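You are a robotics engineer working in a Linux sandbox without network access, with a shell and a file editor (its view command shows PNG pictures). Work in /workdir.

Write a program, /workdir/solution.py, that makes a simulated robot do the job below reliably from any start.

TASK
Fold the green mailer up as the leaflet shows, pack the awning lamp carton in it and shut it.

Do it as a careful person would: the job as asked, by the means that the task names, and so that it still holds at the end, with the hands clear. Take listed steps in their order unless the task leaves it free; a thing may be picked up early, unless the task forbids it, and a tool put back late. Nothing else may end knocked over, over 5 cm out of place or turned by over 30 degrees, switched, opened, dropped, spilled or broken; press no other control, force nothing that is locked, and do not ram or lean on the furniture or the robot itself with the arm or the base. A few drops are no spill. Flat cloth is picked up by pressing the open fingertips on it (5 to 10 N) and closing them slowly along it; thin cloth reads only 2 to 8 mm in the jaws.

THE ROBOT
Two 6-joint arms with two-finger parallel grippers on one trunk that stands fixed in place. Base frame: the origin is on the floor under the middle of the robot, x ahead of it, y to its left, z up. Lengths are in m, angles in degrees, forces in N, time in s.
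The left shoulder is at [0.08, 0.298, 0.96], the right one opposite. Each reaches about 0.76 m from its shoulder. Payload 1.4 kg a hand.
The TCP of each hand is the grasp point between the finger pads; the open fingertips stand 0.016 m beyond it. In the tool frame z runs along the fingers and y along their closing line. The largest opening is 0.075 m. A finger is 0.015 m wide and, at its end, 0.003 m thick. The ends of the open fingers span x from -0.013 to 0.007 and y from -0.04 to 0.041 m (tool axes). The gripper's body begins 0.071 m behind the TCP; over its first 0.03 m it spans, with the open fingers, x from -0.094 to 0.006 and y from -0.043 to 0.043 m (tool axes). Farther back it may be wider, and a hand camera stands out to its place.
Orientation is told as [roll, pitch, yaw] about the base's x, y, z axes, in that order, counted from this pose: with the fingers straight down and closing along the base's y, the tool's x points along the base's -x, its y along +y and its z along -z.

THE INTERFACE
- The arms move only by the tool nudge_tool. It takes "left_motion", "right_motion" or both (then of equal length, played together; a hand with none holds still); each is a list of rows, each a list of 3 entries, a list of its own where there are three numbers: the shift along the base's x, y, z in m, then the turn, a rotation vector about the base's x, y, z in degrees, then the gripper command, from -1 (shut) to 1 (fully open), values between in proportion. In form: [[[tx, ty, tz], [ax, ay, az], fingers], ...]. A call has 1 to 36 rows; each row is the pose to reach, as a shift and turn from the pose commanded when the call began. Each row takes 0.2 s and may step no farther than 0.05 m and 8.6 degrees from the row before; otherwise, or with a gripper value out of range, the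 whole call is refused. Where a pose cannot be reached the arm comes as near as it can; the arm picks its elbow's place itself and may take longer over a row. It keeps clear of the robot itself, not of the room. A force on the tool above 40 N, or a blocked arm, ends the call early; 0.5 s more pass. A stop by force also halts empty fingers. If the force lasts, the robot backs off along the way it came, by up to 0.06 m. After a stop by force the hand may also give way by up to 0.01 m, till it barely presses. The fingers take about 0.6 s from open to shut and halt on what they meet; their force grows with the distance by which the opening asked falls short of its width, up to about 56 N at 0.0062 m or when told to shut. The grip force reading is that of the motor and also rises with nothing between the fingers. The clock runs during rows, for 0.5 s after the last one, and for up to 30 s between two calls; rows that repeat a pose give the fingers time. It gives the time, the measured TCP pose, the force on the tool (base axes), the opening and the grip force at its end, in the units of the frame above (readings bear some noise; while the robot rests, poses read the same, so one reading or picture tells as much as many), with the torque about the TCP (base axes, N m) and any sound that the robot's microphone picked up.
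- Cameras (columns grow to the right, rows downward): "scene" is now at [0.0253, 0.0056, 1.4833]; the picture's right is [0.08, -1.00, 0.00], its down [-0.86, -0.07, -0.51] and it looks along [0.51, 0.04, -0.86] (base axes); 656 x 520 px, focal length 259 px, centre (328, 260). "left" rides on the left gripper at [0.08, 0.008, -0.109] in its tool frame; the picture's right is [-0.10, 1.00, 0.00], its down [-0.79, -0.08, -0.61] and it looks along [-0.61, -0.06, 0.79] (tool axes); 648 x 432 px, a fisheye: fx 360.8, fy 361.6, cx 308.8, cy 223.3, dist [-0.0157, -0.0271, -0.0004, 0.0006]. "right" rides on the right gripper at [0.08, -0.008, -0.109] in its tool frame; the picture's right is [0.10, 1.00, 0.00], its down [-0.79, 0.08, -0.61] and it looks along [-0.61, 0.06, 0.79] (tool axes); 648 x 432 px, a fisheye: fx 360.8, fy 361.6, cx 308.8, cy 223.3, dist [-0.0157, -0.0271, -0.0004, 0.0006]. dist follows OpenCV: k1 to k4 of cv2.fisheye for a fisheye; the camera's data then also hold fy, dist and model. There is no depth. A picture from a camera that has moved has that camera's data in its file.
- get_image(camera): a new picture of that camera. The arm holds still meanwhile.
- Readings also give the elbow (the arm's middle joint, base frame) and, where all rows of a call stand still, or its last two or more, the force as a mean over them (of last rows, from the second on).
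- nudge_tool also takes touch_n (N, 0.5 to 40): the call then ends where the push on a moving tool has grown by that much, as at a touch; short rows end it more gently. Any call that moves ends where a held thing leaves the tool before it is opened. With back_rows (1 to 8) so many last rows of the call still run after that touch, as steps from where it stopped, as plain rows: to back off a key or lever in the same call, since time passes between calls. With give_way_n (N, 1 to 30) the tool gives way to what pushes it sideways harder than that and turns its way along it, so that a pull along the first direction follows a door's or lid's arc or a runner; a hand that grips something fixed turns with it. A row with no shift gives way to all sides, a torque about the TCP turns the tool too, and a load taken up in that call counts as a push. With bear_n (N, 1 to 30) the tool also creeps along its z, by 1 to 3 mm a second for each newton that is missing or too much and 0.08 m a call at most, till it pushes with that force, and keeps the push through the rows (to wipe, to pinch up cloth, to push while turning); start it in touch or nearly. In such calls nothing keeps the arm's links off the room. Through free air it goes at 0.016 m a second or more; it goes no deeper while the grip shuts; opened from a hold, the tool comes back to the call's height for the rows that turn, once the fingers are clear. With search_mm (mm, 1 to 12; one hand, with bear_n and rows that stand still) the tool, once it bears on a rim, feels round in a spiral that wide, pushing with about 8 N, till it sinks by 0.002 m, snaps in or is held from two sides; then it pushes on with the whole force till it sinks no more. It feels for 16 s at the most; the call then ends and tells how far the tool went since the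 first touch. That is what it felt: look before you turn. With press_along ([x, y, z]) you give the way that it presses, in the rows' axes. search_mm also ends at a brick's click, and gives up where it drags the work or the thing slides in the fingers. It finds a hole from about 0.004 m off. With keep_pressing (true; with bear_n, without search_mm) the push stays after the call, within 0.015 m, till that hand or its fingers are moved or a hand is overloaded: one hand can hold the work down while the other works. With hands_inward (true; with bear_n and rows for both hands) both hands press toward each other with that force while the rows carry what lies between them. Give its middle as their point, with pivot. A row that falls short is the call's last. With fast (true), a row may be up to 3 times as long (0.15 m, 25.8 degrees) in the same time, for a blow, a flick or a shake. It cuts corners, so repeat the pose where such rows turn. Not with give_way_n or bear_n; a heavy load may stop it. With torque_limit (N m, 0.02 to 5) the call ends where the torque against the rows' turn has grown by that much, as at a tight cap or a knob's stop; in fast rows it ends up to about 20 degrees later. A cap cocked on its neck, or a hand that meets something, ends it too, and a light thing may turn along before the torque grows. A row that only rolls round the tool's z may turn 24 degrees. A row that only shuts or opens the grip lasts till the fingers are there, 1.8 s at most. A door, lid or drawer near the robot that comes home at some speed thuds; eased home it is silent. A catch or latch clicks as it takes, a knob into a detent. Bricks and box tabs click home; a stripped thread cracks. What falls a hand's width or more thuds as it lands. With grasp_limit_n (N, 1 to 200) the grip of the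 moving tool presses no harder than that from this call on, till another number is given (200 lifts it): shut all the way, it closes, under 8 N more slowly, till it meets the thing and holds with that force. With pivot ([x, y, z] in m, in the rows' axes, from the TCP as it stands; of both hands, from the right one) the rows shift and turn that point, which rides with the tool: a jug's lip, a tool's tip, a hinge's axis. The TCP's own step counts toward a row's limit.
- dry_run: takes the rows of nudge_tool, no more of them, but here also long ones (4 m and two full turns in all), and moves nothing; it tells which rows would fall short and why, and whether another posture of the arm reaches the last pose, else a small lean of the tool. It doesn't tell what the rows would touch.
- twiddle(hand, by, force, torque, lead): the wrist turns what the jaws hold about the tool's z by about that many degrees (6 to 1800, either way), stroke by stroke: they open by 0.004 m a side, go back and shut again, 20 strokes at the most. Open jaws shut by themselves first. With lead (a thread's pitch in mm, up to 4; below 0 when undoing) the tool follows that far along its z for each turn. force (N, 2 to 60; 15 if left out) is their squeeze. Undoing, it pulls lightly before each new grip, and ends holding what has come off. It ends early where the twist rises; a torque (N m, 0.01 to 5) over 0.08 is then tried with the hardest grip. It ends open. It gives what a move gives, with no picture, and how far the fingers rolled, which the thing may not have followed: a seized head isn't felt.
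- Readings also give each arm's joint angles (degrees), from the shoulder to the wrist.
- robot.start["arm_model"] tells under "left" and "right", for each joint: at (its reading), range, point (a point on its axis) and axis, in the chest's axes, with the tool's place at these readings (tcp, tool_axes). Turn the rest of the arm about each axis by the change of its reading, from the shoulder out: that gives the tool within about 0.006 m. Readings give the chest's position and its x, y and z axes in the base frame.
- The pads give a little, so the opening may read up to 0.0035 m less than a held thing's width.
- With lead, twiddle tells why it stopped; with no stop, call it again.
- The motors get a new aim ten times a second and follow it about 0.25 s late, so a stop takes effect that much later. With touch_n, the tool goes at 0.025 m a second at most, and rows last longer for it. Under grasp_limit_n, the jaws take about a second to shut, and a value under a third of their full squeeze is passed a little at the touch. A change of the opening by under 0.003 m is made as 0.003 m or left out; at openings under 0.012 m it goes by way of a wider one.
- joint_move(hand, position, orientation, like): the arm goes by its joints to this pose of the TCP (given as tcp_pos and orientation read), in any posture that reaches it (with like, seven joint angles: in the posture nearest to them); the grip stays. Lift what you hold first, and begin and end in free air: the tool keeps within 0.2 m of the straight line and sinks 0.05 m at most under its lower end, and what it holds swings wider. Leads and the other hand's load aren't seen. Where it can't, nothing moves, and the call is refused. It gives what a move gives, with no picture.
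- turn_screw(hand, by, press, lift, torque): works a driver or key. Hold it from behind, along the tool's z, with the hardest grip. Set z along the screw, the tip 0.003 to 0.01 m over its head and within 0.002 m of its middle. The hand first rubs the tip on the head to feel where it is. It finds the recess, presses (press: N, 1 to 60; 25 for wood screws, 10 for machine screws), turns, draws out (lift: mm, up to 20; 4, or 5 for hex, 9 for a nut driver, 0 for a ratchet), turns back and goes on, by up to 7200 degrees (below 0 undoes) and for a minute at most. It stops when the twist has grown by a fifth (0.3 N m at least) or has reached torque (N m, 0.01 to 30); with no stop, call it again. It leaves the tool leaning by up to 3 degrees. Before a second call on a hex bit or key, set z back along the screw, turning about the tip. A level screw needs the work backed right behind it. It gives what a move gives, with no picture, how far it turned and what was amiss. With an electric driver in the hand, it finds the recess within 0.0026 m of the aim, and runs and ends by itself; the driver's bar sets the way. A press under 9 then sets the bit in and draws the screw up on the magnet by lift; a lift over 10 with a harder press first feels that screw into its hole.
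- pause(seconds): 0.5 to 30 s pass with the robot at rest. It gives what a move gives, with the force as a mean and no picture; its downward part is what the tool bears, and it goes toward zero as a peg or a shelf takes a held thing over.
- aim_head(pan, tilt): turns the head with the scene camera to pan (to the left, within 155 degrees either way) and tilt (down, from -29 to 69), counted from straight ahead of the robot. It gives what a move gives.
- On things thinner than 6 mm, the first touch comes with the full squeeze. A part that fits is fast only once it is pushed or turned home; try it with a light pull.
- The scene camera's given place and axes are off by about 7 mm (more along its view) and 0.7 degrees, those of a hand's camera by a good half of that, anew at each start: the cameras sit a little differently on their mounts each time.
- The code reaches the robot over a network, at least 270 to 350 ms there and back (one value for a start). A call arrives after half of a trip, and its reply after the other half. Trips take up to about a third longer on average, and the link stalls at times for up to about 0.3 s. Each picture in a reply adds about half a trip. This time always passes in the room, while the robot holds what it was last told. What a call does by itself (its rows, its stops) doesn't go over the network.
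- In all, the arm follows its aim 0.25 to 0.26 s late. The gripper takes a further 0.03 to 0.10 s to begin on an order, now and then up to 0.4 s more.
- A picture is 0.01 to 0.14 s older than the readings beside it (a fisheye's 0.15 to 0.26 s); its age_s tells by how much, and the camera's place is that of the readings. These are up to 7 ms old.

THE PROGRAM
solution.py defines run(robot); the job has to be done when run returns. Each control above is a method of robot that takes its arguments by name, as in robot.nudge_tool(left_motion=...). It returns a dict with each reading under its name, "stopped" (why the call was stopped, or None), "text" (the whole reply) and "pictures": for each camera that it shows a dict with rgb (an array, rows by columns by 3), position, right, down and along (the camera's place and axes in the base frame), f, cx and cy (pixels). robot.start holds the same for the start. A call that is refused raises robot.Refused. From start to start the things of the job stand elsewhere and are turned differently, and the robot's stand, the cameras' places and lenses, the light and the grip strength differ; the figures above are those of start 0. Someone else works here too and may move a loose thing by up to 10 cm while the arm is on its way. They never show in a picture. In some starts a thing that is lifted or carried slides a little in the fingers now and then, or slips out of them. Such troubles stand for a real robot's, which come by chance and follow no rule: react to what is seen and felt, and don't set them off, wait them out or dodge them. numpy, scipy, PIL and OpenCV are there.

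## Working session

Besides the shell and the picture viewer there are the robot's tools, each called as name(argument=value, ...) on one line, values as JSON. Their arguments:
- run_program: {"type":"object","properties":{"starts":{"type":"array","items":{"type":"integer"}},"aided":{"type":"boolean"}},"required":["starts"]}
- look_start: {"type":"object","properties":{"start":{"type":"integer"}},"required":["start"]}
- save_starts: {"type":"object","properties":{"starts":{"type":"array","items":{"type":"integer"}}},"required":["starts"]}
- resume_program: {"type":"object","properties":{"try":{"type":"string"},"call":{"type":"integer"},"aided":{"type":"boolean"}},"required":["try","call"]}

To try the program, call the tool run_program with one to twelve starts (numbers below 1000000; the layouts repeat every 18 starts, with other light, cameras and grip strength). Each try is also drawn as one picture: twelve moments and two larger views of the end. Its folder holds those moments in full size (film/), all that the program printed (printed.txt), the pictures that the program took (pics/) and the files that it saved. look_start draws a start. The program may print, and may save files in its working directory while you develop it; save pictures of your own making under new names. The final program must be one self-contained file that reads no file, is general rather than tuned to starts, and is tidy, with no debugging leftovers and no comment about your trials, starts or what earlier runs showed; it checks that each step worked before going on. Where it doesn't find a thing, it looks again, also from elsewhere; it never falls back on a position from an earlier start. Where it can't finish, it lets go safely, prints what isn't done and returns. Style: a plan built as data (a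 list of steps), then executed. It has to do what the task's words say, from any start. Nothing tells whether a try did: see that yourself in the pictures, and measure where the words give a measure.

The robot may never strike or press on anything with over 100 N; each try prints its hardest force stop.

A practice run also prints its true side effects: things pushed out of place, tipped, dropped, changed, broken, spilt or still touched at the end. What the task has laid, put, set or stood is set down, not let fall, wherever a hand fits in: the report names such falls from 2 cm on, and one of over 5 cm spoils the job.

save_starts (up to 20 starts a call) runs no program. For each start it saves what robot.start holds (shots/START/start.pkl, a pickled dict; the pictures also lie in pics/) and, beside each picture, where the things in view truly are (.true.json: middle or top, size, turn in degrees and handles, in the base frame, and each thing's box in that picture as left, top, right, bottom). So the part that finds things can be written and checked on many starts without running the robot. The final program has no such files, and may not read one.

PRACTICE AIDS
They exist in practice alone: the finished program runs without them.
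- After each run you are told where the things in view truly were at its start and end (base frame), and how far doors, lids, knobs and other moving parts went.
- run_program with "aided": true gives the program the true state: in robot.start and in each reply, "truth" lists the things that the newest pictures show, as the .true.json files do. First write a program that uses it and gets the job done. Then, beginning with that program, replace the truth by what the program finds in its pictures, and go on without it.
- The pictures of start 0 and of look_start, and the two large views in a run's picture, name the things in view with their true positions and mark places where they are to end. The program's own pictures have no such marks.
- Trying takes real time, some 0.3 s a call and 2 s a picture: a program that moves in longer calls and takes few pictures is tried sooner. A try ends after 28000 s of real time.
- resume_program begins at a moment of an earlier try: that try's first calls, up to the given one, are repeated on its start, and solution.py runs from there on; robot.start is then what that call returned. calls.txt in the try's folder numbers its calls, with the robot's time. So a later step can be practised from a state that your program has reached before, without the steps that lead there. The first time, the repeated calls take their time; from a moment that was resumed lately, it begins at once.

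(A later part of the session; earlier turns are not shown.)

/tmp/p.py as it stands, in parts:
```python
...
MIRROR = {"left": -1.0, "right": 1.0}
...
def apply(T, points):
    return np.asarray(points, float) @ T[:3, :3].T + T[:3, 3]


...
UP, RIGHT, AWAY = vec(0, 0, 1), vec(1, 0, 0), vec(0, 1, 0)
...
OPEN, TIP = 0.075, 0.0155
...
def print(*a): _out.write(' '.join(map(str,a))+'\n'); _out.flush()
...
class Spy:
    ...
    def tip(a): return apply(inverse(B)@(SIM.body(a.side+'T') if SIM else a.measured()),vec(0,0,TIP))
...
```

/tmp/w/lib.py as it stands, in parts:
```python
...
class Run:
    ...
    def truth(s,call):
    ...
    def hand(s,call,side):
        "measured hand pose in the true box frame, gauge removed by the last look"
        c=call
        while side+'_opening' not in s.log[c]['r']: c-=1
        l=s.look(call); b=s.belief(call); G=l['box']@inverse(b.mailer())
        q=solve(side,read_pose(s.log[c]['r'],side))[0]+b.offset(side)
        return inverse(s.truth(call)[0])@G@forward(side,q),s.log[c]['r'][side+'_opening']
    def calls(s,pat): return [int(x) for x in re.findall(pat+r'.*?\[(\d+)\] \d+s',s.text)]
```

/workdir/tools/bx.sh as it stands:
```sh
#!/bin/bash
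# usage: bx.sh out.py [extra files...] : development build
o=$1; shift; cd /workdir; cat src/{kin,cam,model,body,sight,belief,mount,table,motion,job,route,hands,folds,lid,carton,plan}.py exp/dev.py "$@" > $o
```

```bash
cd /workdir; cat src/model.py; cat /tmp/w/lib.py
```

```text
# The mailer's frame: origin on the table under the middle of its floor, u to the right, v toward the lid, z up.
UP, RIGHT, AWAY = vec(0, 0, 1), vec(1, 0, 0), vec(0, 1, 0)
TABLE, CARD = 0.74, 0.003
HALF_U, HALF_V, WALL = 0.1083, 0.0665, 0.063
EAR_U, WING_U, TOP_U, INNER_U, END_U = 0.105, 0.0965, 0.1713, 0.1782, 0.2392
LID_V, FLAP_V, END_V = 0.1294, 0.2591, 0.3153


def both_halves(points):
    return points + [(-u, v) for u, v in points[::-1]]


def make_panels():
    """name: (parent, point on the crease, direction of the crease, outline in the flat blank)"""
    panels = {
        "floor": (None, (0, 0), (1, 0), both_halves([(HALF_U, -HALF_V), (HALF_U, HALF_V)])),
        "front": ("floor", (0, -HALF_V), (-1, 0), both_halves(
            [(0.003, -0.119), (0.008, -0.1225), (0.0108, -LID_V), (EAR_U, -LID_V), (EAR_U, -HALF_V)])),
        "back": ("floor", (0, HALF_V), (1, 0), both_halves([(EAR_U, HALF_V), (EAR_U, LID_V)])),
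        "lid": ("back", (0, LID_V), (1, 0), both_halves([(WING_U, LID_V), (WING_U, FLAP_V)])),
        "flap": ("lid", (0, FLAP_V), (1, 0), both_halves(
            [(0.0925, FLAP_V), (0.0918, 0.299), (0.0888, 0.3065), (0.083, 0.3122), (0.075, END_V)])),
    }
    ear = [(EAR_U, 0.0695), (0.162, 0.0695), (0.1674, 0.0745), (0.1674, 0.1118), (0.145, 0.1243), (EAR_U, 0.1272)]
    wing = [(WING_U, 0.133), (0.106, 0.1343), (0.1175, 0.1408), (0.131, 0.155), (0.141, 0.170), (0.1507, 0.188),
            (0.1507, 0.233), (WING_U, 0.2527)]
    for side, s in MIRROR.items():
        def add(name, parent, crease, outline):
            panels[f"{side} {name}"] = (parent, (s * crease, 0), (0, -s), [(s * u, v) for u, v in outline])
        add("front ear", "front", EAR_U, [(u, -v) for u, v in ear])
        add("back ear", "back", EAR_U, ear)
        add("outer", "floor", HALF_U, [(HALF_U, -HALF_V), (TOP_U, -HALF_V), (TOP_U, HALF_V), (HALF_U, HALF_V)])
        add("top", f"{side} outer", TOP_U, [(TOP_U, -0.0635), (INNER_U, -0.0635), (INNER_U, 0.0635), (TOP_U, 0.0635)])
        add("inner", f"{side} top", INNER_U, [(INNER_U, -0.0632), (END_U, -0.0602), (END_U, 0.0602), (INNER_U, 0.0632)])
        add("wing", "lid", WING_U, wing)
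    return panels


PANELS = make_panels()


def fold(angles):
    """Where each panel of the flat blank gets to, for crease angles in degrees."""
    placed = {"floor": np.eye(4)}
    for name, (parent, point, axis, _) in PANELS.items():
        if parent:
            R, pivot = turn(vec(*axis, 0) * np.radians(angles.get(name, 0.0))), vec(*point, CARD / 2)
            placed[name] = placed[parent] @ pose(R, pivot - R @ pivot)
    return placed


def crease(name, angles={}):
    """A panel's crease in the mailer's frame: a point on it, and its direction."""
    parent, point, axis, _ = PANELS[name]
    M = fold(angles)[parent]
    return apply(M, vec(*point, CARD / 2)), M[:3, :3] @ vec(*axis, 0)


def lineage(name):
    return [name, *lineage(PANELS[name][0])] if name else []


def place_at(x, y, yaw):
    """A pose on the table."""
    return pose(rz(np.radians(yaw)), (x, y, TABLE))


def close_to(A, B, distance, degrees):
    return gap(A, B)[0] < distance and gap(A, B)[1] < np.radians(degrees)


def bearing(T):
    return np.degrees(np.arctan2(T[1, 0], T[0, 0]))


class Shape:
    """Flat faces of one thickness, each given by its outline in its own frame.
    Points are strung along the outlines, each with its face, its outward direction and whether the edge is a cut one."""

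    def __init__(self, outlines, thickness=0.0):
        self.names, self.thickness, self.rings, self.planes = list(outlines), thickness, {}, {}
        points, outward, face, middles = [], [], [], {}
        for k, (name, outline) in enumerate(outlines.items()):
            corners, ring, middles[name] = np.array(outline, float), [], []
            sense = np.sign(cv2.contourArea(np.float32(corners), True))
            for a, b in zip(corners, np.roll(corners, -1, 0)):
                n, d = max(1, round(np.linalg.norm(b - a) / 0.005)), unit(b - a)
                middles[name] += [len(points) + min(i + 1, n - 1) for i in range(0, n, 3)]
                points += [(*(a + (b - a) * (i + 0.5) / n), thickness / 2) for i in range(n)]
                ring += [(*(a + (b - a) * i / n), thickness / 2) for i in range(0, n, 3)]
                outward += [sense * vec(d[1], -d[0], 0)] * n
                face += [k] * n
            hull = cv2.convexHull(np.float32(corners))[:, 0].astype(float)
            normals = np.array([unit((d[1], -d[0])) for d in np.roll(hull, -1, 0) - hull])
            self.rings[name], self.planes[name] = np.array(ring), (normals, np.sum(normals * hull, 1))
        self.points, self.outward, self.face = np.array(points), np.array(outward), np.array(face)
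        self.cut = np.all([self.beside(name, self.points + 0.001 * self.outward) > 0 for name in outlines], 0) & (thickness > 0)
        self.ring_cut = {name: self.cut[middles[name]] for name in outlines}

    def beside(self, name, points):
        """How far outside a face's outline points in its own frame lie; below 0 on the face."""
        normals, offsets = self.planes[name]
        return (points[:, :2] @ normals.T - offsets).max(1)

    def clearance(self, placed, points):
        """How far points lie from the nearest face."""
        local = {name: apply(inverse(M), points) for name, M in placed.items()}
        return np.min([np.hypot(np.maximum(self.beside(name, p), 0), p[:, 2] - self.thickness / 2)
                       for name, p in local.items()], 0) - self.thickness / 2


def rectangle(x, y):
    return [(-x / 2, -y / 2), (x / 2, -y / 2), (x / 2, y / 2), (-x / 2, y / 2)]


def box_clearance(T, size, points):
    """How far points lie from a block of that size about a pose."""
    outside = np.abs(apply(inverse(T), points)) - np.asarray(size) / 2
    return np.linalg.norm(np.maximum(outside, 0), axis=1) + np.minimum(outside.max(1), 0)


def carried(T, placed):
    return {name: T @ M for name, M in placed.items()}


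CARTON_SIZE = vec(0.13, 0.052, 0.032)
CARTON_LYING = pose(p=CARTON_SIZE * UP / 2)
CARTON_POINTS = np.array([(x, y, z) for x in (-1, -0.5, 0, 0.5, 1) for y in (-1, 1) for z in (-1, 1)]) * CARTON_SIZE / 2
CARTON_FACES = {(k, s): pose(np.roll(np.eye(3), -k - 1, 1), s * np.eye(3)[k] * CARTON_SIZE / 2) for k in range(3) for s in (-1, 1)}
LEAFLET_FACES = {"board": pose(rx(np.radians(60))) @ pose(p=(0, 0.15, 0))}
MAILER = Shape({name: panel[3] for name, panel in PANELS.items()}, CARD)
CARTON = Shape({(k, s): rectangle(*np.roll(CARTON_SIZE, -k - 1)[:2]) for k, s in CARTON_FACES})
LEAFLET = Shape({"board": rectangle(0.42, 0.3)})
CREASES, FLAT = MAILER.names[1:], fold({})
import sys,os,pickle,numpy as np
os.chdir('/tmp/w')
src=open('/tmp/p.py').read().split('# ---- development wrapper')[0]; exec(src); trace=lambda *a:None
np.set_printoptions(precision=1,suppress=True,linewidth=170)
NAMES={'front wall':'front','back wall':'back','lid':'lid','tuck flap':'flap'}
for _s in SIDES: NAMES.update({_s+' front ear':_s+' front ear',_s+' back ear':_s+' back ear',_s+' outer wall':_s+' outer',_s+' wall top':_s+' top',_s+' inner wall':_s+' inner',_s+' lid wing':_s+' wing'})
class Run:
    def __init__(s,name):
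        s.P=pickle.load(open(f'/workdir/runs/{name}/log.pkl','rb')); s.log={e['call']:e for e in s.P['log']}; s.text=open(f'/workdir/runs/{name}/log.txt').read()
    def truth(s,call):
        ang={};box=carton=None
        for c in range(1,call+1):
            for t in s.log[c]['r'].get('truth') or []:
                n=t['name'][13:]
                if t['name']=='green mailer': box=pose(rz(np.radians(t['yaw'])),[*t['centre'][:2],0.74])
                elif n in NAMES: ang[NAMES[n]]=t['now']
                elif 'carton' in t['name']: carton=pose(rz(np.radians(t['yaw'])),t['centre'])
        return box,ang,carton
    def look(s,call): return [l for l in s.P['looks'] if l['call']<=call][-1]
    def belief(s,call):
        b=Belief(); vars(b).update(pickle.loads(s.look(call)['after'])['belief']); return b
    def hand(s,call,side):
        "measured hand pose in the true box frame, gauge removed by the last look"
        c=call
        while side+'_opening' not in s.log[c]['r']: c-=1
        l=s.look(call); b=s.belief(call); G=l['box']@inverse(b.mailer())
        q=solve(side,read_pose(s.log[c]['r'],side))[0]+b.offset(side)
        return inverse(s.truth(call)[0])@G@forward(side,q),s.log[c]['r'][side+'_opening']
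    def calls(s,pat): return [int(x) for x in re.findall(pat+r'.*?\[(\d+)\] \d+s',s.text)]
```

```bash
cd /workdir; tools/bx.sh /tmp/p.py; cat > /tmp/w/jump.py <<'E'
exec(open('/tmp/w/lib.py').read())
import glob
for d in sorted(glob.glob('/workdir/runs/04[234]_start*')):
    n=os.path.basename(d)
    try: R=Run(n)
    except Exception as e: print(n,'-'); continue
    last={}; out=[]
    steps_=[(int(m[2]),m[1]) for m in re.finditer(r'== (\w+) .*?\[(\d+)\]',R.text)]
    for c in sorted(R.log):
        for t in R.log[c]['r'].get('truth') or []:
            if 'centre' in t and (t['name']=='green mailer' or not t['name'].startswith('green mailer')):
                p=np.array(t['centre'][:2]); k=t['name']
                if k in last and np.linalg.norm(p-last[k])>0.02:
                    st=[s for cc,s in steps_ if cc<c]
                    st=st[-1] if st else 'survey'
                    if not (k=='green mailer' and st in('drag','move_box')) and not ('carton' in k and st in ('pack',)): out.append(f"{c}:{st}:{k.split()[-1]}{np.linalg.norm(p-last[k])*1e3:.0f}")
                last[k]=p
    print(n,' '.join(out[:9]))
E
python3 /tmp/w/jump.py
```

```text
042_start0 
042_start1 
042_start10 17:set_aside:carton325 20:set_aside:carton28 346:hold_front:mailer24
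042_start13 
042_start15 
042_start2 17:set_aside:carton372 20:set_aside:carton30
042_start3 26:set_aside:carton370 29:set_aside:carton33
042_start4 
042_start5 17:set_aside:carton277 20:set_aside:carton29 272:hold_front:mailer21
042_start6 17:set_aside:carton281 20:set_aside:carton25
042_start7 
042_start8 182:raise_front:leaflet21
043_start126 
043_start127 
043_start129 17:set_aside:carton376 20:set_aside:carton25
043_start130 
043_start131 17:set_aside:carton273 20:set_aside:carton30
043_start134 
043_start135 
043_start136 17:set_aside:carton319 20:set_aside:carton26
043_start137 17:set_aside:carton223 20:set_aside:carton24
043_start138 17:set_aside:carton347 20:set_aside:carton33 364:lock_wall:mailer21
043_start141 
043_start143 27:set_aside:carton355 30:set_aside:carton33
044_start144 
044_start145 
044_start146 17:set_aside:carton369 20:set_aside:carton28
044_start149 11:set_aside:carton48 13:set_aside:carton30
044_start150 17:set_aside:carton291 20:set_aside:carton27
044_start151 
044_start154 17:set_aside:carton324 20:set_aside:carton28
044_start155 17:set_aside:carton222 20:set_aside:carton24 467:close_lid:mailer41 467:close_lid:carton39 487:close_lid:mailer37 487:close_lid:carton36
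044_start156 17:set_aside:carton166 27:set_aside:carton177 30:set_aside:carton29
044_start157 
044_start158 432:pack:mailer145 436:pack:mailer54 441:pack:bit21 454:pack:mailer95 458:pack:mailer29 467:pack:mailer34 471:pack:mailer22 474:pack:mailer25 484:pack:mailer26
044_start160 413:pack:mailer166 417:pack:mailer68 480:pack:mailer71
```

```bash
cd /workdir; sed -n 1,22p runs/044_start149/log.txt | cut -c1-220; sed -n 3,22p runs/044_start156/log.txt | cut -c1-200;  sed -n 3,16p runs/043_start143/log.txt | cut -c1-200; ls runs/044_start149 | head -20
```

```text
    look 5 l [417,368] box[-1,5]-0 carton[2,0]+0  
    look 8 r [317,356] box[0,1]-1 carton[2,1]-0  
      plan left right 0.0 [(0.295, 0.17, -90), (0.41, 0.17, -90)]
STAGE 0 lay the blank out and start its side panels
== set_aside r [10] 17s @271,166,-77  
      aside 0.032
    look 11 r [257,126] box[1,0]-1 carton[-43,87]+1  
  taken [15] 32s @271,166,-77 r[312,164,10]w0 
set_aside: the jaws have missed the carton
    look 16 r [289,289] box[2,-2]-1 carton[3,2]-1  MOVED
== park r [18] 35s @271,166,-77  
== pry l left back ear [19] 40s @271,166,-77  
    look 20 l [400,148] box[4,3]-1 carton[2,0]-1  
    look 23 l [390,142] box[4,3]-1 carton[1,0]-1  
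  landed [26] 50s @271,166,-77 l[-130,97,2]w75 
  caught 11 38 0 [28] 53s @270,169,-77 l[-127,98,6]w61 LBE=6
  tilted [29] 56s @269,169,-78 l[-120,95,22]w57 LBE=41
    look 30 l [402,135] box[4,4]-1 carton[-3,-2]-1  
== drag l left back ear [32] 58s @269,169,-78  LBE=15
    look 34 l [427,325] box[4,4]-1 carton[-2,-2]-1  
  pinched [38] 71s @274,150,-76 l[-133,100,36]w2 LBE=41
    look 39 l [438,234,439,233] box[4,4]-1 carton[-2,-2]-1  
      plan left right 1.2 [(0.355, 0.215, -95), (0.41, 0.21, -95)]
STAGE 0 lay the blank out and start its side panels
== set_aside r [10] 17s @322,230,-70  
      aside 0.013
    look 11 r [382,322] box[1,12]-0 carton[0,0]+0  
  taken [15] 29s @322,230,-70 r[267,135,14]w59 
   TEXT 17 stopped in row 10 (right hand): the held thing left the tool
set_aside: the carton has slipped from the jaws
    look 18 r [409,326] box[2,12]-0 carton[-1,1]-2  
== set_aside r [20] 38s @322,230,-70  
      aside 0.029
    look 21 r [374,307] box[1,13]-0 carton[-2,0]-0  
  taken [25] 48s @322,230,-70 r[339,-24,10]w53 
    look 27 r [298,156] box[2,12]-0  
  set [30] 58s @322,230,-70 r[443,-139,9]w53 
    look 31 r [370,264] box[3,12]+0 carton[-2,1]+0  
== park r [33] 60s @322,230,-70  
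== pry l left back ear [34] 64s @322,230,-70  
    look 35 l [381,145] box[3,13]-0 carton[-1,0]+1  
    look 38 l [378,144] box[3,14]-0 carton[-1,0]+2  
      plan left right 0.8 [(0.37, 0.173, -95), (0.41, 0.17, -95)]
STAGE 0 lay the blank out and start its side panels
== set_aside r [10] 18s @394,292,-61  
      aside 0.008
    look 11 r [395,140] box[1,3]+0 carton[-2,-4]+1  
  taken [15] 33s @394,292,-61 r[382,70,21]w58 
   TEXT 17 stopped in row 4 (right hand): the held thing left the tool
set_aside: the carton has slipped from the jaws
    look 18 r [412,171] box[1,3]+0 carton[-4,-2]+1  
== set_aside r [20] 41s @394,292,-61  
      aside 0.014
    look 21 r [422,182] box[1,3]+0 carton[-3,-2]+1  
  taken [25] 52s @394,292,-61 r[394,43,21]w57 
    look 27 r [343,119] box[1,3]+0  
calls.txt
film
film.png
log.pkl
log.txt
pics
printed.txt
solution.py
```

```bash
cd /workdir; cat /tmp/w/pic.py; sed -n 8,18p runs/044_start149/calls.txt | cut -c1-150; python3 /tmp/w/pic.py 044_start149 0.8 11 12; cat src/sight.py
```

```text
import sys,glob,os,re
sys.path.insert(0,'/workdir/tools'); from mont import montage
# usage: pic.py RUN scale call... : pictures of get_image calls (call numbers as in calls.txt)
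d=f'/workdir/runs/{sys.argv[1]}'; calls=[int(l.split()[0]) for l in open(d+'/calls.txt') if 'get_image' in l]
files=sorted((f for f in glob.glob(d+'/pics/*.png') if not os.path.basename(f).startswith('000')),key=lambda f:int(os.path.basename(f).split('_')[0]))
assert len(files)==len(calls),(len(files),len(calls))
m=dict(zip(calls,files)); sel=[int(c) for c in sys.argv[3:]]
from PIL import Image; import numpy as np
def load(c):
    im=Image.open(m[c]).convert('RGB')
    if 'scene' in m[c]: im=im.crop((110,90,434,306)).resize((648,432),Image.LANCZOS) if not os.environ.get('R') else im.crop((230,90,554,306)).resize((648,432),Image.LANCZOS)
    return np.array(im)
montage([load(c) for c in sel],'/workdir/out/m.png',cols=min(2,len(sel)),scale=float(sys.argv[2]),labels=[f'{c} {os.path.basename(m[c])}' for c in sel])
8 16.8 s nudge_tool
9 17.1 s get_image
10 17.6 s get_image
11 22.7 s nudge_tool
12 23.1 s get_image
13 23.6 s get_image
14 26.1 s nudge_tool
15 32.2 s nudge_tool
16 34.8 s nudge_tool
17 35.2 s get_image
18 35.8 s get_image


class Colours:
    """What each pixel of a picture shows. For each shape: `evidence` for or against it and, where its edges are
    measured, the pixels that are surely `inside` and `outside` and a `tint` that falls across the edge."""

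    def __init__(self, rgb):
        r, g, b = cv2.split(cv2.GaussianBlur(rgb.astype(np.float32), (0, 0), 0.7))
        over_red, over_blue = (g - r) / (g + r + 12), (g - b) / (g + b + 12)
        bright = g > 0.72 * np.percentile(g, 98)
        yellow = (over_blue + 1.7 * over_red > 0.11) & (over_red < np.where(bright, 0.02, -0.04)) & (r > 70)
        olive = (over_red > -0.02) & (over_blue > 0.11) & (over_red <= 0.09) & ~bright & (g > 60)
        green = olive | (over_red > 0.09) & (over_blue > 0.05) & (over_blue > 0.3 * over_red) & (g > 22)
        yellow = ndimage.binary_opening(yellow, np.ones((2, 2)))
        wood = (over_red < -0.025) & (over_blue > 0.07) & (r > 70) & ~yellow
        label = bright & ~(wood | green | yellow) & ndimage.maximum_filter(yellow, 25)
        clear = wood | (over_red < 0.06) & (g > 100) & ~yellow & ~olive
        green, yellow, wood, label, clear = map(np.float32, (green, yellow, wood, label, clear))
        self.wood, self.light = wood, g
        self.evidence = {MAILER: green - 0.7 * wood - 0.3 * clear, CARTON: yellow + 0.45 * label - 0.5 * (wood + green)}
        self.edges = {MAILER: (green, clear, g - r), CARTON: (yellow + label, wood + green, cv2.GaussianBlur(40 * (yellow + label), (0, 0), 1))}


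def fill(size, outlines):
    mask = np.zeros(size, np.uint8)
    for outline in outlines:
        cv2.fillPoly(mask, [np.round(np.clip(outline, -3000, 3000) * 8).astype(np.int32)], 1, shift=3)
    return mask.astype(np.float32)


def silhouette(view, shape, placed):
    """Mask of a shape in a picture; its faces are placed in the base frame."""
    rings = [apply(inverse(view.T) @ M, shape.rings[name]) for name, M in placed.items()]
    return fill(view.rgb.shape[:2], [view.pixels(ring) for ring in rings if ring[:, 2].max() > 0])


CELL, MAP_CORNER, MAP_SIZE = 0.005, vec(-0.1, -1.0), (320, 400)
MAP_POINTS = np.dstack([*(np.indices(MAP_SIZE) * CELL + MAP_CORNER[:, None, None]), np.full(MAP_SIZE, TABLE)])


def cells(points):
    """Column and row of points in a map of the table."""
    return (points[..., 1::-1] - MAP_CORNER[::-1]) / CELL


def table_map(view, image):
    return sample(image, view.pixels(apply(inverse(view.T), MAP_POINTS)))


def shadow(eye, shape, placed):
    """What a shape hides of the table's map from an eye."""
    rings = [apply(M, shape.rings[name]) - eye for name, M in placed.items()]
    return fill(MAP_SIZE, [cells(eye + ring * (TABLE - eye[2]) / ring[:, 2:]) for ring in rings])


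def grown(mask, distance):
    return np.float32(cv2.distanceTransform(np.uint8(mask < 0.5), cv2.DIST_L2, 3) * CELL <= distance)


def locate(eye, evidence, shape, faces, guess, turns):
    """Where a shape fits a map of evidence best, turned from a guess by one of some angles; and the share of it that shows."""
    spectrum, best = np.fft.rfft2(evidence), (-np.inf,)
    for angle in turns:
        T = guess @ pose(rz(np.radians(angle)))
        inside = shadow(eye, shape, carried(T, faces))
        score = np.fft.irfft2(spectrum * np.fft.rfft2(1.5 * inside - 0.5 * grown(inside, 0.015)).conj(), MAP_SIZE)
        shift = np.array(np.unravel_index(score.argmax(), MAP_SIZE))
        if score.max() > best[0]:
            best = score.max(), T, shift, np.roll(inside, shift, (0, 1))
    _, T, shift, inside = best
    found = (cells(T[:3, 3])[::-1] + shift) % MAP_SIZE * CELL + MAP_CORNER
    return pose(T[:3, :3], (*found, T[2, 3])), np.sum((evidence > 0) * inside) / (inside.sum() + 1)


def search(view, evidence, shape, faces, guess, span):
    """Locates a shape coarsely, within a span of turns either way, and then finely, as it is seen from its new place."""
    for turns in (np.arange(-span, span, 6), np.arange(-30, 31, 5), np.arange(-8, 9, 2), (-1, 0, 1)):
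        guess, share = locate(view.T[:3, 3], evidence, shape, faces, guess, turns)
    return guess, share


def rim_points(view, shape, placed, cuts):
    """The points of a shape's rims that lie on its silhouette or, with `cuts`, on a cut edge in plain view.
    Gives their faces, their places, their pixels and the outward direction in the picture."""
    frames = np.array([placed[name] for name in shape.names])[shape.face]
    points = np.einsum("nij,nj->ni", frames[:, :3, :3], shape.points) + frames[:, :3, 3]
    outward, up = np.einsum("nij,nj->ni", frames[:, :3, :3], shape.outward), frames[:, :3, 2]
    sight = view.T[:3, 3] - points
    facing = np.sum(sight * outward, 1) > 0
    side = np.sign(np.sum(sight * up, 1)) * np.where(facing & ~shape.cut, -1, 1)
    points = points + side[:, None] * up * shape.thickness / 2
    at = view.project(points)
    along = view.project(points + 0.001 * np.cross(outward, up)) - at
    length = np.linalg.norm(along, axis=1)
    normal = along[:, ::-1] * (1, -1) / (length[:, None] + 1e-9)
    normal *= np.sign(np.sum(normal * (view.project(points + 0.001 * outward) - at), 1))[:, None]
    mask = silhouette(view, shape, placed)
    seen = np.all([sample(mask, at + distance * normal) < 0.3 for distance in (2.5, 4.5, 7)], 0)
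    if cuts:
        plain = shape.cut & facing & (np.sum(normal * (view.project(points - side[:, None] * up * shape.thickness) - at), 1) > 3)
        for name, M in placed.items():
            eye, local = (apply(inverse(M), p) - (0, 0, shape.thickness / 2) for p in (view.T[:3, 3], points))
            behind = local[:, 2] * np.sign(eye[2]) < -shape.thickness
            plain[behind] &= shape.beside(name, eye + (local[behind] - eye) * eye[2] / (eye[2] - local[behind, 2:])) > 0.002
        seen |= plain
    seen &= (-sight @ view.T[:3, 2] > 0.25 * np.linalg.norm(sight, axis=1)) & (length > 0.1)
    seen &= np.all((at > 3) & (at < np.array(mask.shape[::-1]) - 4), 1)
    return shape.face[seen], points[seen], at[seen], normal[seen]


def find_edges(images, at, normal, reach):
    """How far along each normal, within its reach, a shape really ends against its background; NaN where that is not seen."""
    steps = np.arange(-np.ceil(reach.max()) - 4, np.ceil(reach.max()) + 4.5)
    inside, outside, tint = (sample(image, at[:, None] + steps[:, None] * normal[:, None]) for image in images)
    fall, share = tint[:, 3:-5] - tint[:, 5:-3], np.abs(steps[4:-4]) / reach[:, None]
    padded = np.pad(fall, ((0, 0), (1, 1)), mode="edge")
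    valid = (inside[:, 1:-7] > 0.5) & (outside[:, 6:-2] + outside[:, 7:-1] + outside[:, 8:] > 1.5)
    valid &= (fall >= padded[:, :-2]) & (fall >= padded[:, 2:]) & (fall > 6) & (share <= 1)
    k = np.where(valid, np.minimum(fall, 25) - 12 * share, -1e3).argmax(1)
    a, b, c = (padded[np.arange(len(at)), k + i] for i in range(3))
    offset = steps[4:-4][k] + np.clip(0.5 * (a - c) / np.minimum(a - 2 * b + c, -1e-3), -0.5, 0.5)
    return np.where(valid.any(1), offset, np.nan)


class Canvas:
    """A picture at a coarse scale, on which the mailer's faces are drawn to see how well they explain it:
    they should cover the green, and their cut edges should lie on edges."""

    def __init__(self, view):
        def coarse(image):
            return cv2.resize(image, None, fx=1 / self.scale, fy=1 / self.scale, interpolation=cv2.INTER_AREA)

        def slope(image):
            return np.hypot(cv2.Sobel(image, -1, 1, 0), cv2.Sobel(image, -1, 0, 1)) / 8

        self.view, self.scale = view, 2 if view.side else 1
        r, g, _ = cv2.split(cv2.GaussianBlur(coarse(np.float32(view.rgb)), (0, 0), 0.6))
        green, near = coarse(view.colours.evidence[MAILER]), np.ones((3, 3))
        within = cv2.erode(cv2.morphologyEx(np.float32(green > 0.4), cv2.MORPH_CLOSE, np.ones((5, 5))), near)
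        line = np.clip(np.maximum(slope(np.log(g + 10)) / 0.1, slope((g - r) / (g + r + 12)) / 0.055), 0, 1)
        rim = cv2.dilate(np.float32(green > 0.4), near) * cv2.dilate(np.float32(green < -0.15), near)
        self.for_face, self.for_cut = 0.025 * green, (0.44 * (line - 0.6) * within + 0.15 * rim) / self.scale
        self.rays = np.float32(view.rays((np.dstack(np.indices(green.shape)[::-1]) + 0.5) * self.scale - 0.5))

    def outline(self, name, M):
        """A placed face's outline on the canvas, which of its pieces are cut edges, and its plane."""
        M = inverse(self.view.T) @ M
        ring = apply(M, MAILER.rings[name])
        pixels = np.clip((self.view.pixels(ring) + 0.5) / self.scale - 0.5, -3000, 3000) if ring[:, 2].max() > 0 else 0 * ring[:, :2] - 9
        return pixels, MAILER.ring_cut[name], np.float32(M[:3, 2] / (M[:3, 2] @ ring[0] + 1e-9))

    def scores(self, placed, moving, turns):
        """How well the mailer explains the picture, for each of some turns of some of its faces."""
        trials = [[self.outline(name, T @ placed[name]) for name in moving] for T in turns]
        pixels, size = np.vstack([outline[0] for trial in trials for outline in trial]), np.array(self.rays.shape[1::-1])
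        low, high = np.clip(pixels.min(0) - 2, 0, size - 1).astype(int), np.clip(pixels.max(0) + 3, 1, size).astype(int)
        rays, for_face, for_cut = (image[low[1]:high[1], low[0]:high[0]].copy() for image in (self.rays, self.for_face, self.for_cut))

        def draw(outlines, *layers):
            covered, cut, nearness = (layer.copy() for layer in layers)
            for pixels, is_cut, plane in outlines:
                ring, marks = np.int32(np.round((pixels - low) * 8)), np.zeros(covered.shape, np.uint8)
                covered |= cv2.fillPoly(marks, [ring], 1, shift=3)
                cv2.polylines(marks, list(np.stack([ring, np.roll(ring, -1, 0)], 1)[is_cut]), False, 2, 2, shift=3)
                near = np.maximum(cv2.transform(rays, plane[None]), 1e-3)
                front = marks * (near * np.float32(0.996 + 0.004 * marks) > nearness)
                cv2.copyTo(near, front, nearness)
                cv2.copyTo(marks >> 1, front, cut)
            return covered, cut, nearness

        blank = np.zeros(for_face.shape, np.uint8)
        still = draw([self.outline(name, M) for name, M in placed.items() if name not in moving], blank, blank, np.float32(blank))
        return np.array([np.vdot(for_face, covered) + np.vdot(for_cut, cut) for covered, cut, _ in (draw(trial, *still) for trial in trials)])Traceback (most recent call last):
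  File "/tmp/w/pic.py", line 13, in <module>
    montage([load(c) for c in sel],'/workdir/out/m.png',cols=min(2,len(sel)),scale=float(sys.argv[2]),labels=[f'{c} {os.path.basename(m[c])}' for c in sel])
             ~~~~^^^
  File "/tmp/w/pic.py", line 10, in load
    im=Image.open(m[c]).convert('RGB')
                  ~^^^
KeyError: 11
```

```bash
cd /workdir; python3 /tmp/w/pic.py 044_start149 0.7 12 13 17 18; cat src/belief.py
```

```text
# The places of the unknowns: the mailer's and the carton's poses, the error of the head's camera, each arm's steady
# joint errors and those that pass with its posture, and the crease angles.
MAILER_AT, CARTON_AT, HEAD_AT = np.arange(3), np.arange(3, 6), np.arange(6, 12)
JOINTS_AT = {side: 12 + 12 * k + np.arange(12).reshape(2, 6) for k, side in enumerate(SIDES)}
CREASE_AT = {name: 36 + k for k, name in enumerate(CREASES)}
STEADY_ERROR, PASSING_ERROR = np.radians([1.5, 1.5, 1.5, 3, 3, 3.5]), np.radians([0.3, 0.4, 0.4, 0.7, 0.7, 0.7])
MOVED_BY = np.array([[name in lineage(face) for name in CREASES] for face in MAILER.names])


def spins(points, axes):
    """Turns about axes through points, as twists."""
    return np.hstack([axes, np.cross(points, axes)])


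def slides(directions):
    return np.hstack([0 * directions, directions])


class Belief:
    """What is believed about the things and the robot's errors. A Kalman filter fits it to the edges in the pictures."""

    def __init__(self):
        self.x = np.zeros(36 + len(CREASES))
        self.P = np.diag(np.r_[[1e-3] * 6, 0.007, 0.007, 0.012, [0.014] * 3, np.tile(np.r_[STEADY_ERROR, PASSING_ERROR], 2), [0.01] * len(CREASES)] ** 2)
        self.carton_on_table, self.postures, self.ranges, self.unbent, self.fixed = False, {}, {}, {}, set()

    def mailer(self):
        return place_at(*self.x[:2], np.degrees(self.x[2]))

    def carton(self):
        return place_at(*self.x[3:5], np.degrees(self.x[5])) @ CARTON_LYING

    def angles(self):
        return {name: np.degrees(self.x[k]) for name, k in CREASE_AT.items()}

    def offset(self, side):
        return self.x[JOINTS_AT[side]].sum(0)

    def doubt(self, at, spread):
        self.P[at, at] += np.square(spread)

    def put(self, at, T, spread=0.01):
        """The mailer or the carton is expected at a pose."""
        self.x[at] = *T[:2, 3], np.radians(bearing(T))
        self.doubt(at, spread * vec(1, 1, 7))
        self.carton_on_table |= at is CARTON_AT

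    def bend(self, name, angle, spread, surely):
        """A crease is expected at an angle, but may have stayed anywhere on its way there."""
        before = self.ranges.get(name, self.angles()[name] + vec(-8, 8))
        self.unbent[name] = np.radians(angle) if surely else self.unbent.get(name, self.x[CREASE_AT[name]])
        self.ranges[name] = min(*before, angle - 2 * spread), max(*before, angle + 2 * spread)
        self.x[CREASE_AT[name]] = np.radians(angle)
        self.doubt(CREASE_AT[name], np.radians(spread))

    def take_back(self):
        """The creases that were to be bent since the last look are more likely to have stayed."""
        for name in self.ranges.keys() & self.unbent.keys():
            self.x[CREASE_AT[name]] = self.unbent[name]

    def question(self, names, spread=48):
        """Some creases may stand quite otherwise than believed."""
        for name in set(names) - self.fixed:
            angle = self.angles()[name]
            self.ranges[name] = angle - spread, angle + spread

    def fix(self, name, angle):
        """A crease is held at an angle by the other panels."""
        k = CREASE_AT[name]
        self.x[k], self.P[k], self.P[:, k], self.P[k, k] = np.radians(angle), 0, 0, 1e-5
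        self.fixed.add(name)
        self.ranges.pop(name, None)

    def loosen(self):
        """Allows for what a touch may have done since the last look."""
        self.doubt(MAILER_AT, (0.005, 0.005, 0.025))
        self.doubt(CARTON_AT, (0.003, 0.003, 0.03))
        for name, k in CREASE_AT.items():
            self.doubt(k, np.radians(1.8 if self.raised(name) and "top" not in name else 0.2))

    def raised(self, name):
        """Whether a crease, or the one that it hangs on, is bent and free."""
        angles = self.angles()
        return max(abs(angles[name]), abs(angles.get(PANELS[name][0], 0))) > 4 and name not in self.fixed

    def repose(self, side, joints):
        """The passing errors fade as an arm changes its posture."""
        kept, at = np.exp(-np.linalg.norm(joints - self.postures.get(side, joints)) / 0.7), JOINTS_AT[side][1]
        self.postures[side] = joints
        self.x[at] *= kept
        self.P[at] *= kept
        self.P[:, at] *= kept
        self.doubt(at, PASSING_ERROR * np.sqrt(1.05 - kept ** 2))

    def set_camera(self, view):
        """Puts a view's camera where it is believed to be; gives the unknowns that move it, and their twists."""
        if view.side is None:
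            view.T = view.read @ nudged(self.x[HEAD_AT])
            return HEAD_AT, np.vstack([slides(view.T[:3, :3].T), spins(view.T[:3, 3], view.T[:3, :3].T)])
        tool, points, axes = chain(view.side, view.joints + self.offset(view.side))
        view.T = tool @ view.mount
        return JOINTS_AT[view.side].ravel(), np.tile(spins(points, axes), (2, 1))

    def things(self):
        """Each shape with its placed faces, the unknowns that move it, their twists, and which of them move each face."""
        def on_table(T):
            return np.vstack([slides(np.eye(3)[:2]), spins(T[:3, 3], UP)])

        placed = carried(self.mailer(), fold(self.angles()))
        hinges = [spins(apply(placed[name], (*PANELS[name][1], CARD / 2)), placed[name][:3, :2] @ PANELS[name][2]) for name in CREASES]
        yield (MAILER, placed, [*MAILER_AT, *CREASE_AT.values()], np.vstack([on_table(self.mailer()), hinges]),
               np.hstack([np.ones((len(placed), 3)), MOVED_BY]))
        if self.carton_on_table:
            yield CARTON, carried(self.carton(), CARTON_FACES), CARTON_AT, on_table(self.carton()), np.ones((6, 3))

    def edges(self, view, shrink, cuts):
        """The edges found in a picture: how the unknowns move them, how far off they lie, their noise and their reach."""
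        camera_at, camera_twists = self.set_camera(view)
        found = []
        for shape, placed, at, twists, moved in self.things():
            faces, points, pixels, normal = rim_points(view, shape, placed, cuts)
            slope = np.column_stack([np.sum((view.project(points + 1e-4 * d) - pixels) * normal, 1) / 1e-4 for d in np.eye(3)])
            wrench, J = np.hstack([np.cross(points, slope), slope]), np.zeros((len(points), len(self.x)))
            J[:, at], J[:, camera_at] = wrench @ twists.T * moved[faces], -wrench @ camera_twists.T
            noise = np.hypot(0.5, 0.0007 * np.linalg.norm(slope, axis=1))
            reach = np.maximum(2 * noise + 1.5, shrink * np.minimum(2.5 * np.sqrt(np.sum(J @ self.P * J, 1)), 60))
            offset = find_edges(view.colours.edges[shape], pixels, normal, reach) if len(points) else noise
            found.append([column[~np.isnan(offset)] for column in (J, offset, noise, reach)])
        return map(np.concatenate, zip(*found))

    def absorb(self, view):
        """Fits the unknowns to a picture, looking for the edges ever nearer; gives the number of edge points that agree."""
        prior, weighing = self.x, np.linalg.inv(self.P)
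        for shrink in (1, 0.7, 0.4, 0.2, 0.1, 0):
            J, offset, noise, reach = self.edges(view, shrink, view.side is not None and shrink < 0.5)
            step = np.zeros(len(prior))
            for width in (1, 0.6, 0.4):
                width = np.maximum(width * reach, 2 * noise)
                weight = 0.15 / np.hypot(noise, 0.15 * width) ** 2 / (1 + ((offset - J @ step) / width) ** 2) ** 2
                known = weighing + J.T @ (J * weight[:, None])
                step = np.linalg.solve(known, J.T @ (weight * offset) + weighing @ (prior - self.x))
            self.x = self.x + step
        self.P = np.linalg.inv(known)
        self.set_camera(view)
        return int(np.sum(np.abs(offset - J @ step) < 2 * noise))

    def scan(self, canvases, expected):
        """Tries the creases that are raised or in question at other angles; gives those that fit better there."""
        angles, jumps = self.angles(), {}
        for name in (name for name in CREASES if (name in self.ranges or self.raised(name)) and "top" not in name):
            mean, spread = expected[name]
            trials = np.r_[angles[name], np.arange(*self.ranges.get(name, (mean - 24, mean + 25)), 4)]
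            placed, moving = carried(self.mailer(), fold(angles)), [face for face in PANELS if name in lineage(face)]
            point, axis = crease(name, angles)
            turns = [self.mailer() @ about(point, axis, a - angles[name]) @ inverse(self.mailer()) for a in trials]
            rings = np.vstack([apply(placed[face], MAILER.rings[face]) for face in moving])
            scores = np.array([5e3 * min(apply(T, rings)[:, 2].min() - TABLE + 0.004, 0) for T in turns])
            scores -= np.minimum(((trials - mean) / (spread + 3)) ** 2 / 2, 3 if name in self.ranges else 9)
            scores += sum(canvas.scores(placed, moving, turns) for canvas in canvases)
            if abs(trials[scores.argmax()] - angles[name]) > 4 and scores.max() > scores[0] + 1:
                angles[name] = jumps[name] = trials[scores.argmax()]
        return jumps

    def fit(self, canvases):
        """Fits the unknowns to some pictures, anew where a crease turns out to stand otherwise. Gives how well they then fit."""
        x, P = self.x.copy(), self.P.copy()
        expected = {name: np.degrees([x[k], np.sqrt(P[k, k])]) for name, k in CREASE_AT.items()}
        for scans_left in (2, 1, 0):
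            self.x, self.P = x.copy(), P.copy()
            for canvas in canvases:
                self.absorb(canvas.view)
            for canvas in canvases:
                self.set_camera(canvas.view)
            jumps = self.scan(canvases, expected) if scans_left else {}
            for name, angle in jumps.items():
                k = CREASE_AT[name]
                x[k], P[k], P[:, k], P[k, k] = np.radians(angle), 0, 0, np.radians(3.5) ** 2
            if not jumps:
                break
        self.ranges, self.unbent = {}, {}
        return sum(canvas.scores(carried(self.mailer(), fold(self.angles())), PANELS, [np.eye(4)])[0] for canvas in canvases)
```

View /workdir/out/m.png

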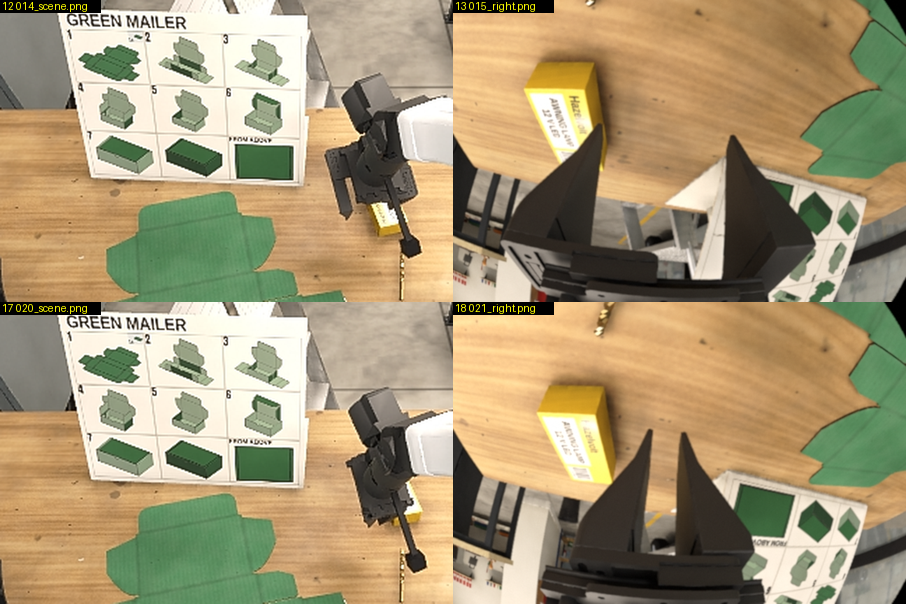

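```bash
cd /workdir; cat > /tmp/w/roll2.py <<'E'
exec(open('/tmp/w/lib.py').read())
import glob
for d in sorted(glob.glob('/workdir/runs/04[34]_start*')):
    n=os.path.basename(d); R=Run(n)
    for m in list(re.finditer(r'== lock_wall (\w) \[(\d+)\]',R.text))[:2]:
        side={'l':'left','r':'right'}[m[1]]; c0=int(m[2])
        cs=[[c for c in R.calls(p) if c>c0][:1] for p in ('  over','  half','  squeezed')]
        if not all(cs): continue
        row=[]
        a0=R.truth(c0)[1]
        row.append('0: '+' '.join(f"{a0[side+' '+k]:.0f}" for k in('outer','top','inner','front ear','back ear')))
        for (c,) in cs[:2]:
            a=R.truth(c+1)[1] if 0 else R.truth(c)[1]; T,o=R.hand(c,side); out=MIRROR[side]*RIGHT
            ac=T[:3,1]*np.sign(T[:3,1]@out); tip=apply(T,TIP*UP)-ac*o/2
            row.append(' '.join(f"{a[side+' '+k]:3.0f}" for k in('outer','top','inner','front ear','back ear'))+f" f{a['front']:.0f} b{a['back']:.0f} tip {tip@out*1e3:.0f},{tip[2]*1e3:.0f} w{o*1e3:.0f}")
        a=R.truth(cs[2][0])[1]; row.append(f"{a[side+' top']:.0f} {a[side+' inner']:.0f}")
        print(n[-3:],m[1],' | '.join(row))
E
python3 /tmp/w/roll2.py
```

```text
126 r 0: 45 1 16 91 91 |  90  30  40  91  92 f88 b88 tip 58,91 w58 |  89  62  62  91  91 f88 b88 tip 66,49 w43 | 85 79
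126 l 0: 45 1 16 91 91 |  90  46  37  91  91 f88 b88 tip 61,78 w59 |  88  98  37  89  90 f88 b88 tip 70,39 w42 | 94 69
129 r 0: 45 1 15 90 91 |  90  42  35  91  91 f88 b88 tip 56,89 w58 |  88  96  34  90  90 f88 b88 tip 64,45 w43 | 96 65
129 l 0: 34 1 15 92 88 |  90  60  31  92  92 f88 b88 tip 60,73 w59 |  89  98  39  91  90 f88 b88 tip 67,35 w43 | 92 71
130 r 0: 45 1 14 90 91 |  90  42  35  90  91 f88 b89 tip 60,86 w57 |  90  92  34  90  91 f88 b89 tip 67,47 w42 | 98 61
130 l 0: 40 1 14 90 88 |  90  52  32  90  90 f88 b88 tip 57,80 w59 |  90  99  33  90  90 f88 b88 tip 64,40 w42 | 98 62
131 r 0: 45 1 13 90 90 |  90  36  32  90  91 f87 b88 tip 59,92 w58 |  90  89  31  91  90 f87 b88 tip 65,49 w43 | 97 64
131 l 0: 44 1 12 89 89 |  90  52  29  90  90 f88 b88 tip 57,79 w60 |  90  99  28  90  90 f88 b88 tip 65,39 w45 | 98 64
134 r 0: 44 1 13 90 89 |  90  35  34  90  90 f88 b88 tip 54,94 w58 |  90  86  33  90  90 f88 b88 tip 59,51 w45 | 98 63
134 l 0: 45 1 16 90 89 |  90  48  36  90  90 f88 b87 tip 58,76 w60 |  90  92  36  90  90 f88 b87 tip 66,39 w42 | 93 69
135 r 0: 45 1 14 90 90 |  90  38  34  91  91 f88 b87 tip 56,89 w58 |  90  87  34  91  91 f88 b87 tip 63,49 w43 | 98 62
135 l 0: 36 1 15 90 89 |  90  52  34  90  90 f88 b87 tip 56,78 w60 |  90  96  33  90  90 f88 b87 tip 64,41 w43 | 98 63
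136 r 0: 45 1 14 89 91 |  90  35  35  91  91 f88 b88 tip 56,95 w60 |  88  88  36  89  91 f88 b88 tip 66,52 w42 | 98 61
136 l 0: 41 1 17 91 89 |  90  45  38  91  91 f88 b87 tip 56,78 w60 |  88  94  39  91  89 f88 b87 tip 65,37 w42 | 94 69
137 r 0: 45 1 16 91 90 |  90  43  37  92  94 f81 b88 tip 55,87 w58 |  90  64  62  94  94 f81 b88 tip 64,53 w42 | 54 112
137 r 0: 83 38 86 88 90 |  90  32  71  90  90 f83 b87 tip 57,81 w57 |  87  43  95  89  90 f83 b87 tip 68,42 w42 | 58 122
138 r 0: 44 1 14 86 90 |  90  35  36  94  91 f90 b81 tip 63,97 w58 |  90  65  53  91  94 f90 b81 tip 67,60 w46 | 54 113
138 r 0: 78 35 79 88 88 |  90  31  69  90  90 f87 b87 tip 58,83 w59 |  88  43  94  89  90 f87 b87 tip 70,41 w42 | 58 121
141 r 0: 44 1 18 87 90 |  90  30  44  90  90 f89 b88 tip 55,89 w59 |  90  63  62  90  90 f89 b88 tip 64,49 w43 | 87 77
141 r 0: 90 77 102 90 90 |  90  78 101  90  90 f89 b90 tip 89,40 w29 |  90  78 101  90  90 f89 b90 tip 71,39 w36 | 79 101
143 r 0: 44 1 15 90 92 |  90  40  36  91  92 f88 b90 tip 56,91 w58 |  90  92  37  91  92 f88 b90 tip 62,49 w43 | 94 68
143 l 0: 25 1 13 91 80 |  90  50  32  91  91 f88 b88 tip 58,80 w58 |  90  98  32  91  90 f88 b88 tip 66,40 w43 | 95 66
144 r 0: 45 1 16 91 90 |  90  30  41  91  92 f88 b88 tip 63,89 w52 |  88  93  45  89  89 f88 b88 tip 74,40 w36 | 94 68
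144 l 0: 46 1 14 91 89 |  90  52  32  91  90 f88 b88 tip 66,76 w51 |  90 100  43  90  90 f88 b88 tip 73,34 w36 | 98 62
145 l 0: 45 1 14 90 90 |  90  36  36  90  91 f88 b88 tip 64,88 w52 |  90  99  36  90  90 f88 b88 tip 71,42 w37 | 98 63
145 r 0: 44 1 14 90 91 |  90  59  30  91  91 f88 b88 tip 61,75 w54 |  90  99  45  90  90 f88 b88 tip 70,31 w37 | 98 62
146 r 0: 45 1 16 90 91 |  90  39  39  91  91 f88 b88 tip 64,84 w50 |  90  99  41  90  91 f88 b88 tip 72,37 w36 | 97 63
146 l 0: 45 1 14 90 89 |  90  55  32  90  90 f88 b88 tip 64,77 w52 |  90  99  46  90  90 f88 b88 tip 72,31 w35 | 96 65
149 r 0: 45 1 14 89 90 |  90  35  34  90  90 f89 b88 tip 61,91 w54 |  90  99  34  90  90 f89 b88 tip 72,43 w35 | 98 62
149 l 0: 45 1 19 91 90 |  90  40  46  91  90 f88 b88 tip 65,76 w52 |  89  95  48  90  90 f88 b88 tip 74,31 w36 | 96 66
150 r 0: 45 1 12 90 90 |  90  41  32  91  91 f88 b87 tip 63,86 w52 |  90  99  35  90  90 f88 b87 tip 73,43 w35 | 98 62
150 l 0: 44 1 14 90 90 |  90  53  33  91  90 f88 b87 tip 66,76 w52 |  90  99  39  90  90 f88 b87 tip 73,36 w36 | 97 64
151 r 0: 44 1 15 90 90 |  90  34  36  90  91 f89 b88 tip 60,90 w52 |  90  99  36  90  90 f89 b88 tip 69,41 w36 | 98 63
151 l 0: 45 1 14 91 90 |  90  52  32  91  90 f88 b87 tip 65,77 w50 |  90 100  43  90  90 f88 b87 tip 73,33 w35 | 98 62
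154 r 0: 45 1 16 90 90 |  90  28  42  90  91 f88 b88 tip 63,92 w52 |  90  48  91  90  90 f88 b88 tip 71,43 w36 | 57 123
154 r 0: 80 40 85 89 89 |  90  34  70  90  90 f88 b87 tip 64,83 w50 |  87  47 101  90  90 f88 b87 tip 73,36 w35 | 58 122
155 r 0: 45 1 14 90 90 |  90  38  35  91  91 f88 b87 tip 62,87 w52 |  90  99  38  91  90 f88 b87 tip 73,42 w34 | 98 62
155 l 0: 46 1 19 91 90 |  90  42  49  91  90 f88 b87 tip 67,71 w50 |  89  96  50  90  90 f88 b87 tip 74,29 w36 | 96 65
156 r 0: 44 1 16 90 91 |  90  29  40  91  91 f87 b87 tip 62,91 w53 |  88  86  51  90  91 f87 b87 tip 72,42 w37 | 91 71
156 l 0: 46 1 13 91 90 |  89  54  30  91  90 f88 b87 tip 67,75 w51 |  90  99  42  91  90 f88 b87 tip 72,31 w37 | 97 64
157 r 0: 45 1 15 91 90 |  90  38  36  91  91 f88 b88 tip 62,86 w50 |  90  98  36  91  90 f88 b88 tip 69,41 w36 | 97 64
157 l 0: 45 1 16 91 88 |  90  48  38  91  91 f88 b87 tip 63,77 w55 |  90  99  42  91  90 f88 b87 tip 72,34 w37 | 98 62
158 r 0: 44 1 15 90 90 |  90  35  36  91  91 f88 b87 tip 60,90 w52 |  90  99  36  90  90 f88 b87 tip 68,42 w36 | 97 63
158 l 0: 41 1 19 92 88 |  90  41  47  92  91 f88 b87 tip 65,76 w50 |  89  97  47  90  90 f88 b87 tip 72,33 w38 | 95 67
160 r 0: 45 1 14 89 91 |  90  40  33  91  91 f88 b87 tip 63,87 w52 |  90  99  34  90  91 f88 b87 tip 71,42 w36 | 98 61
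160 l 0: 45 1 14 90 90 |  90  51  35  90  91 f88 b87 tip 65,76 w51 |  90  99  43  90  90 f88 b87 tip 73,33 w35 | 97 63
```

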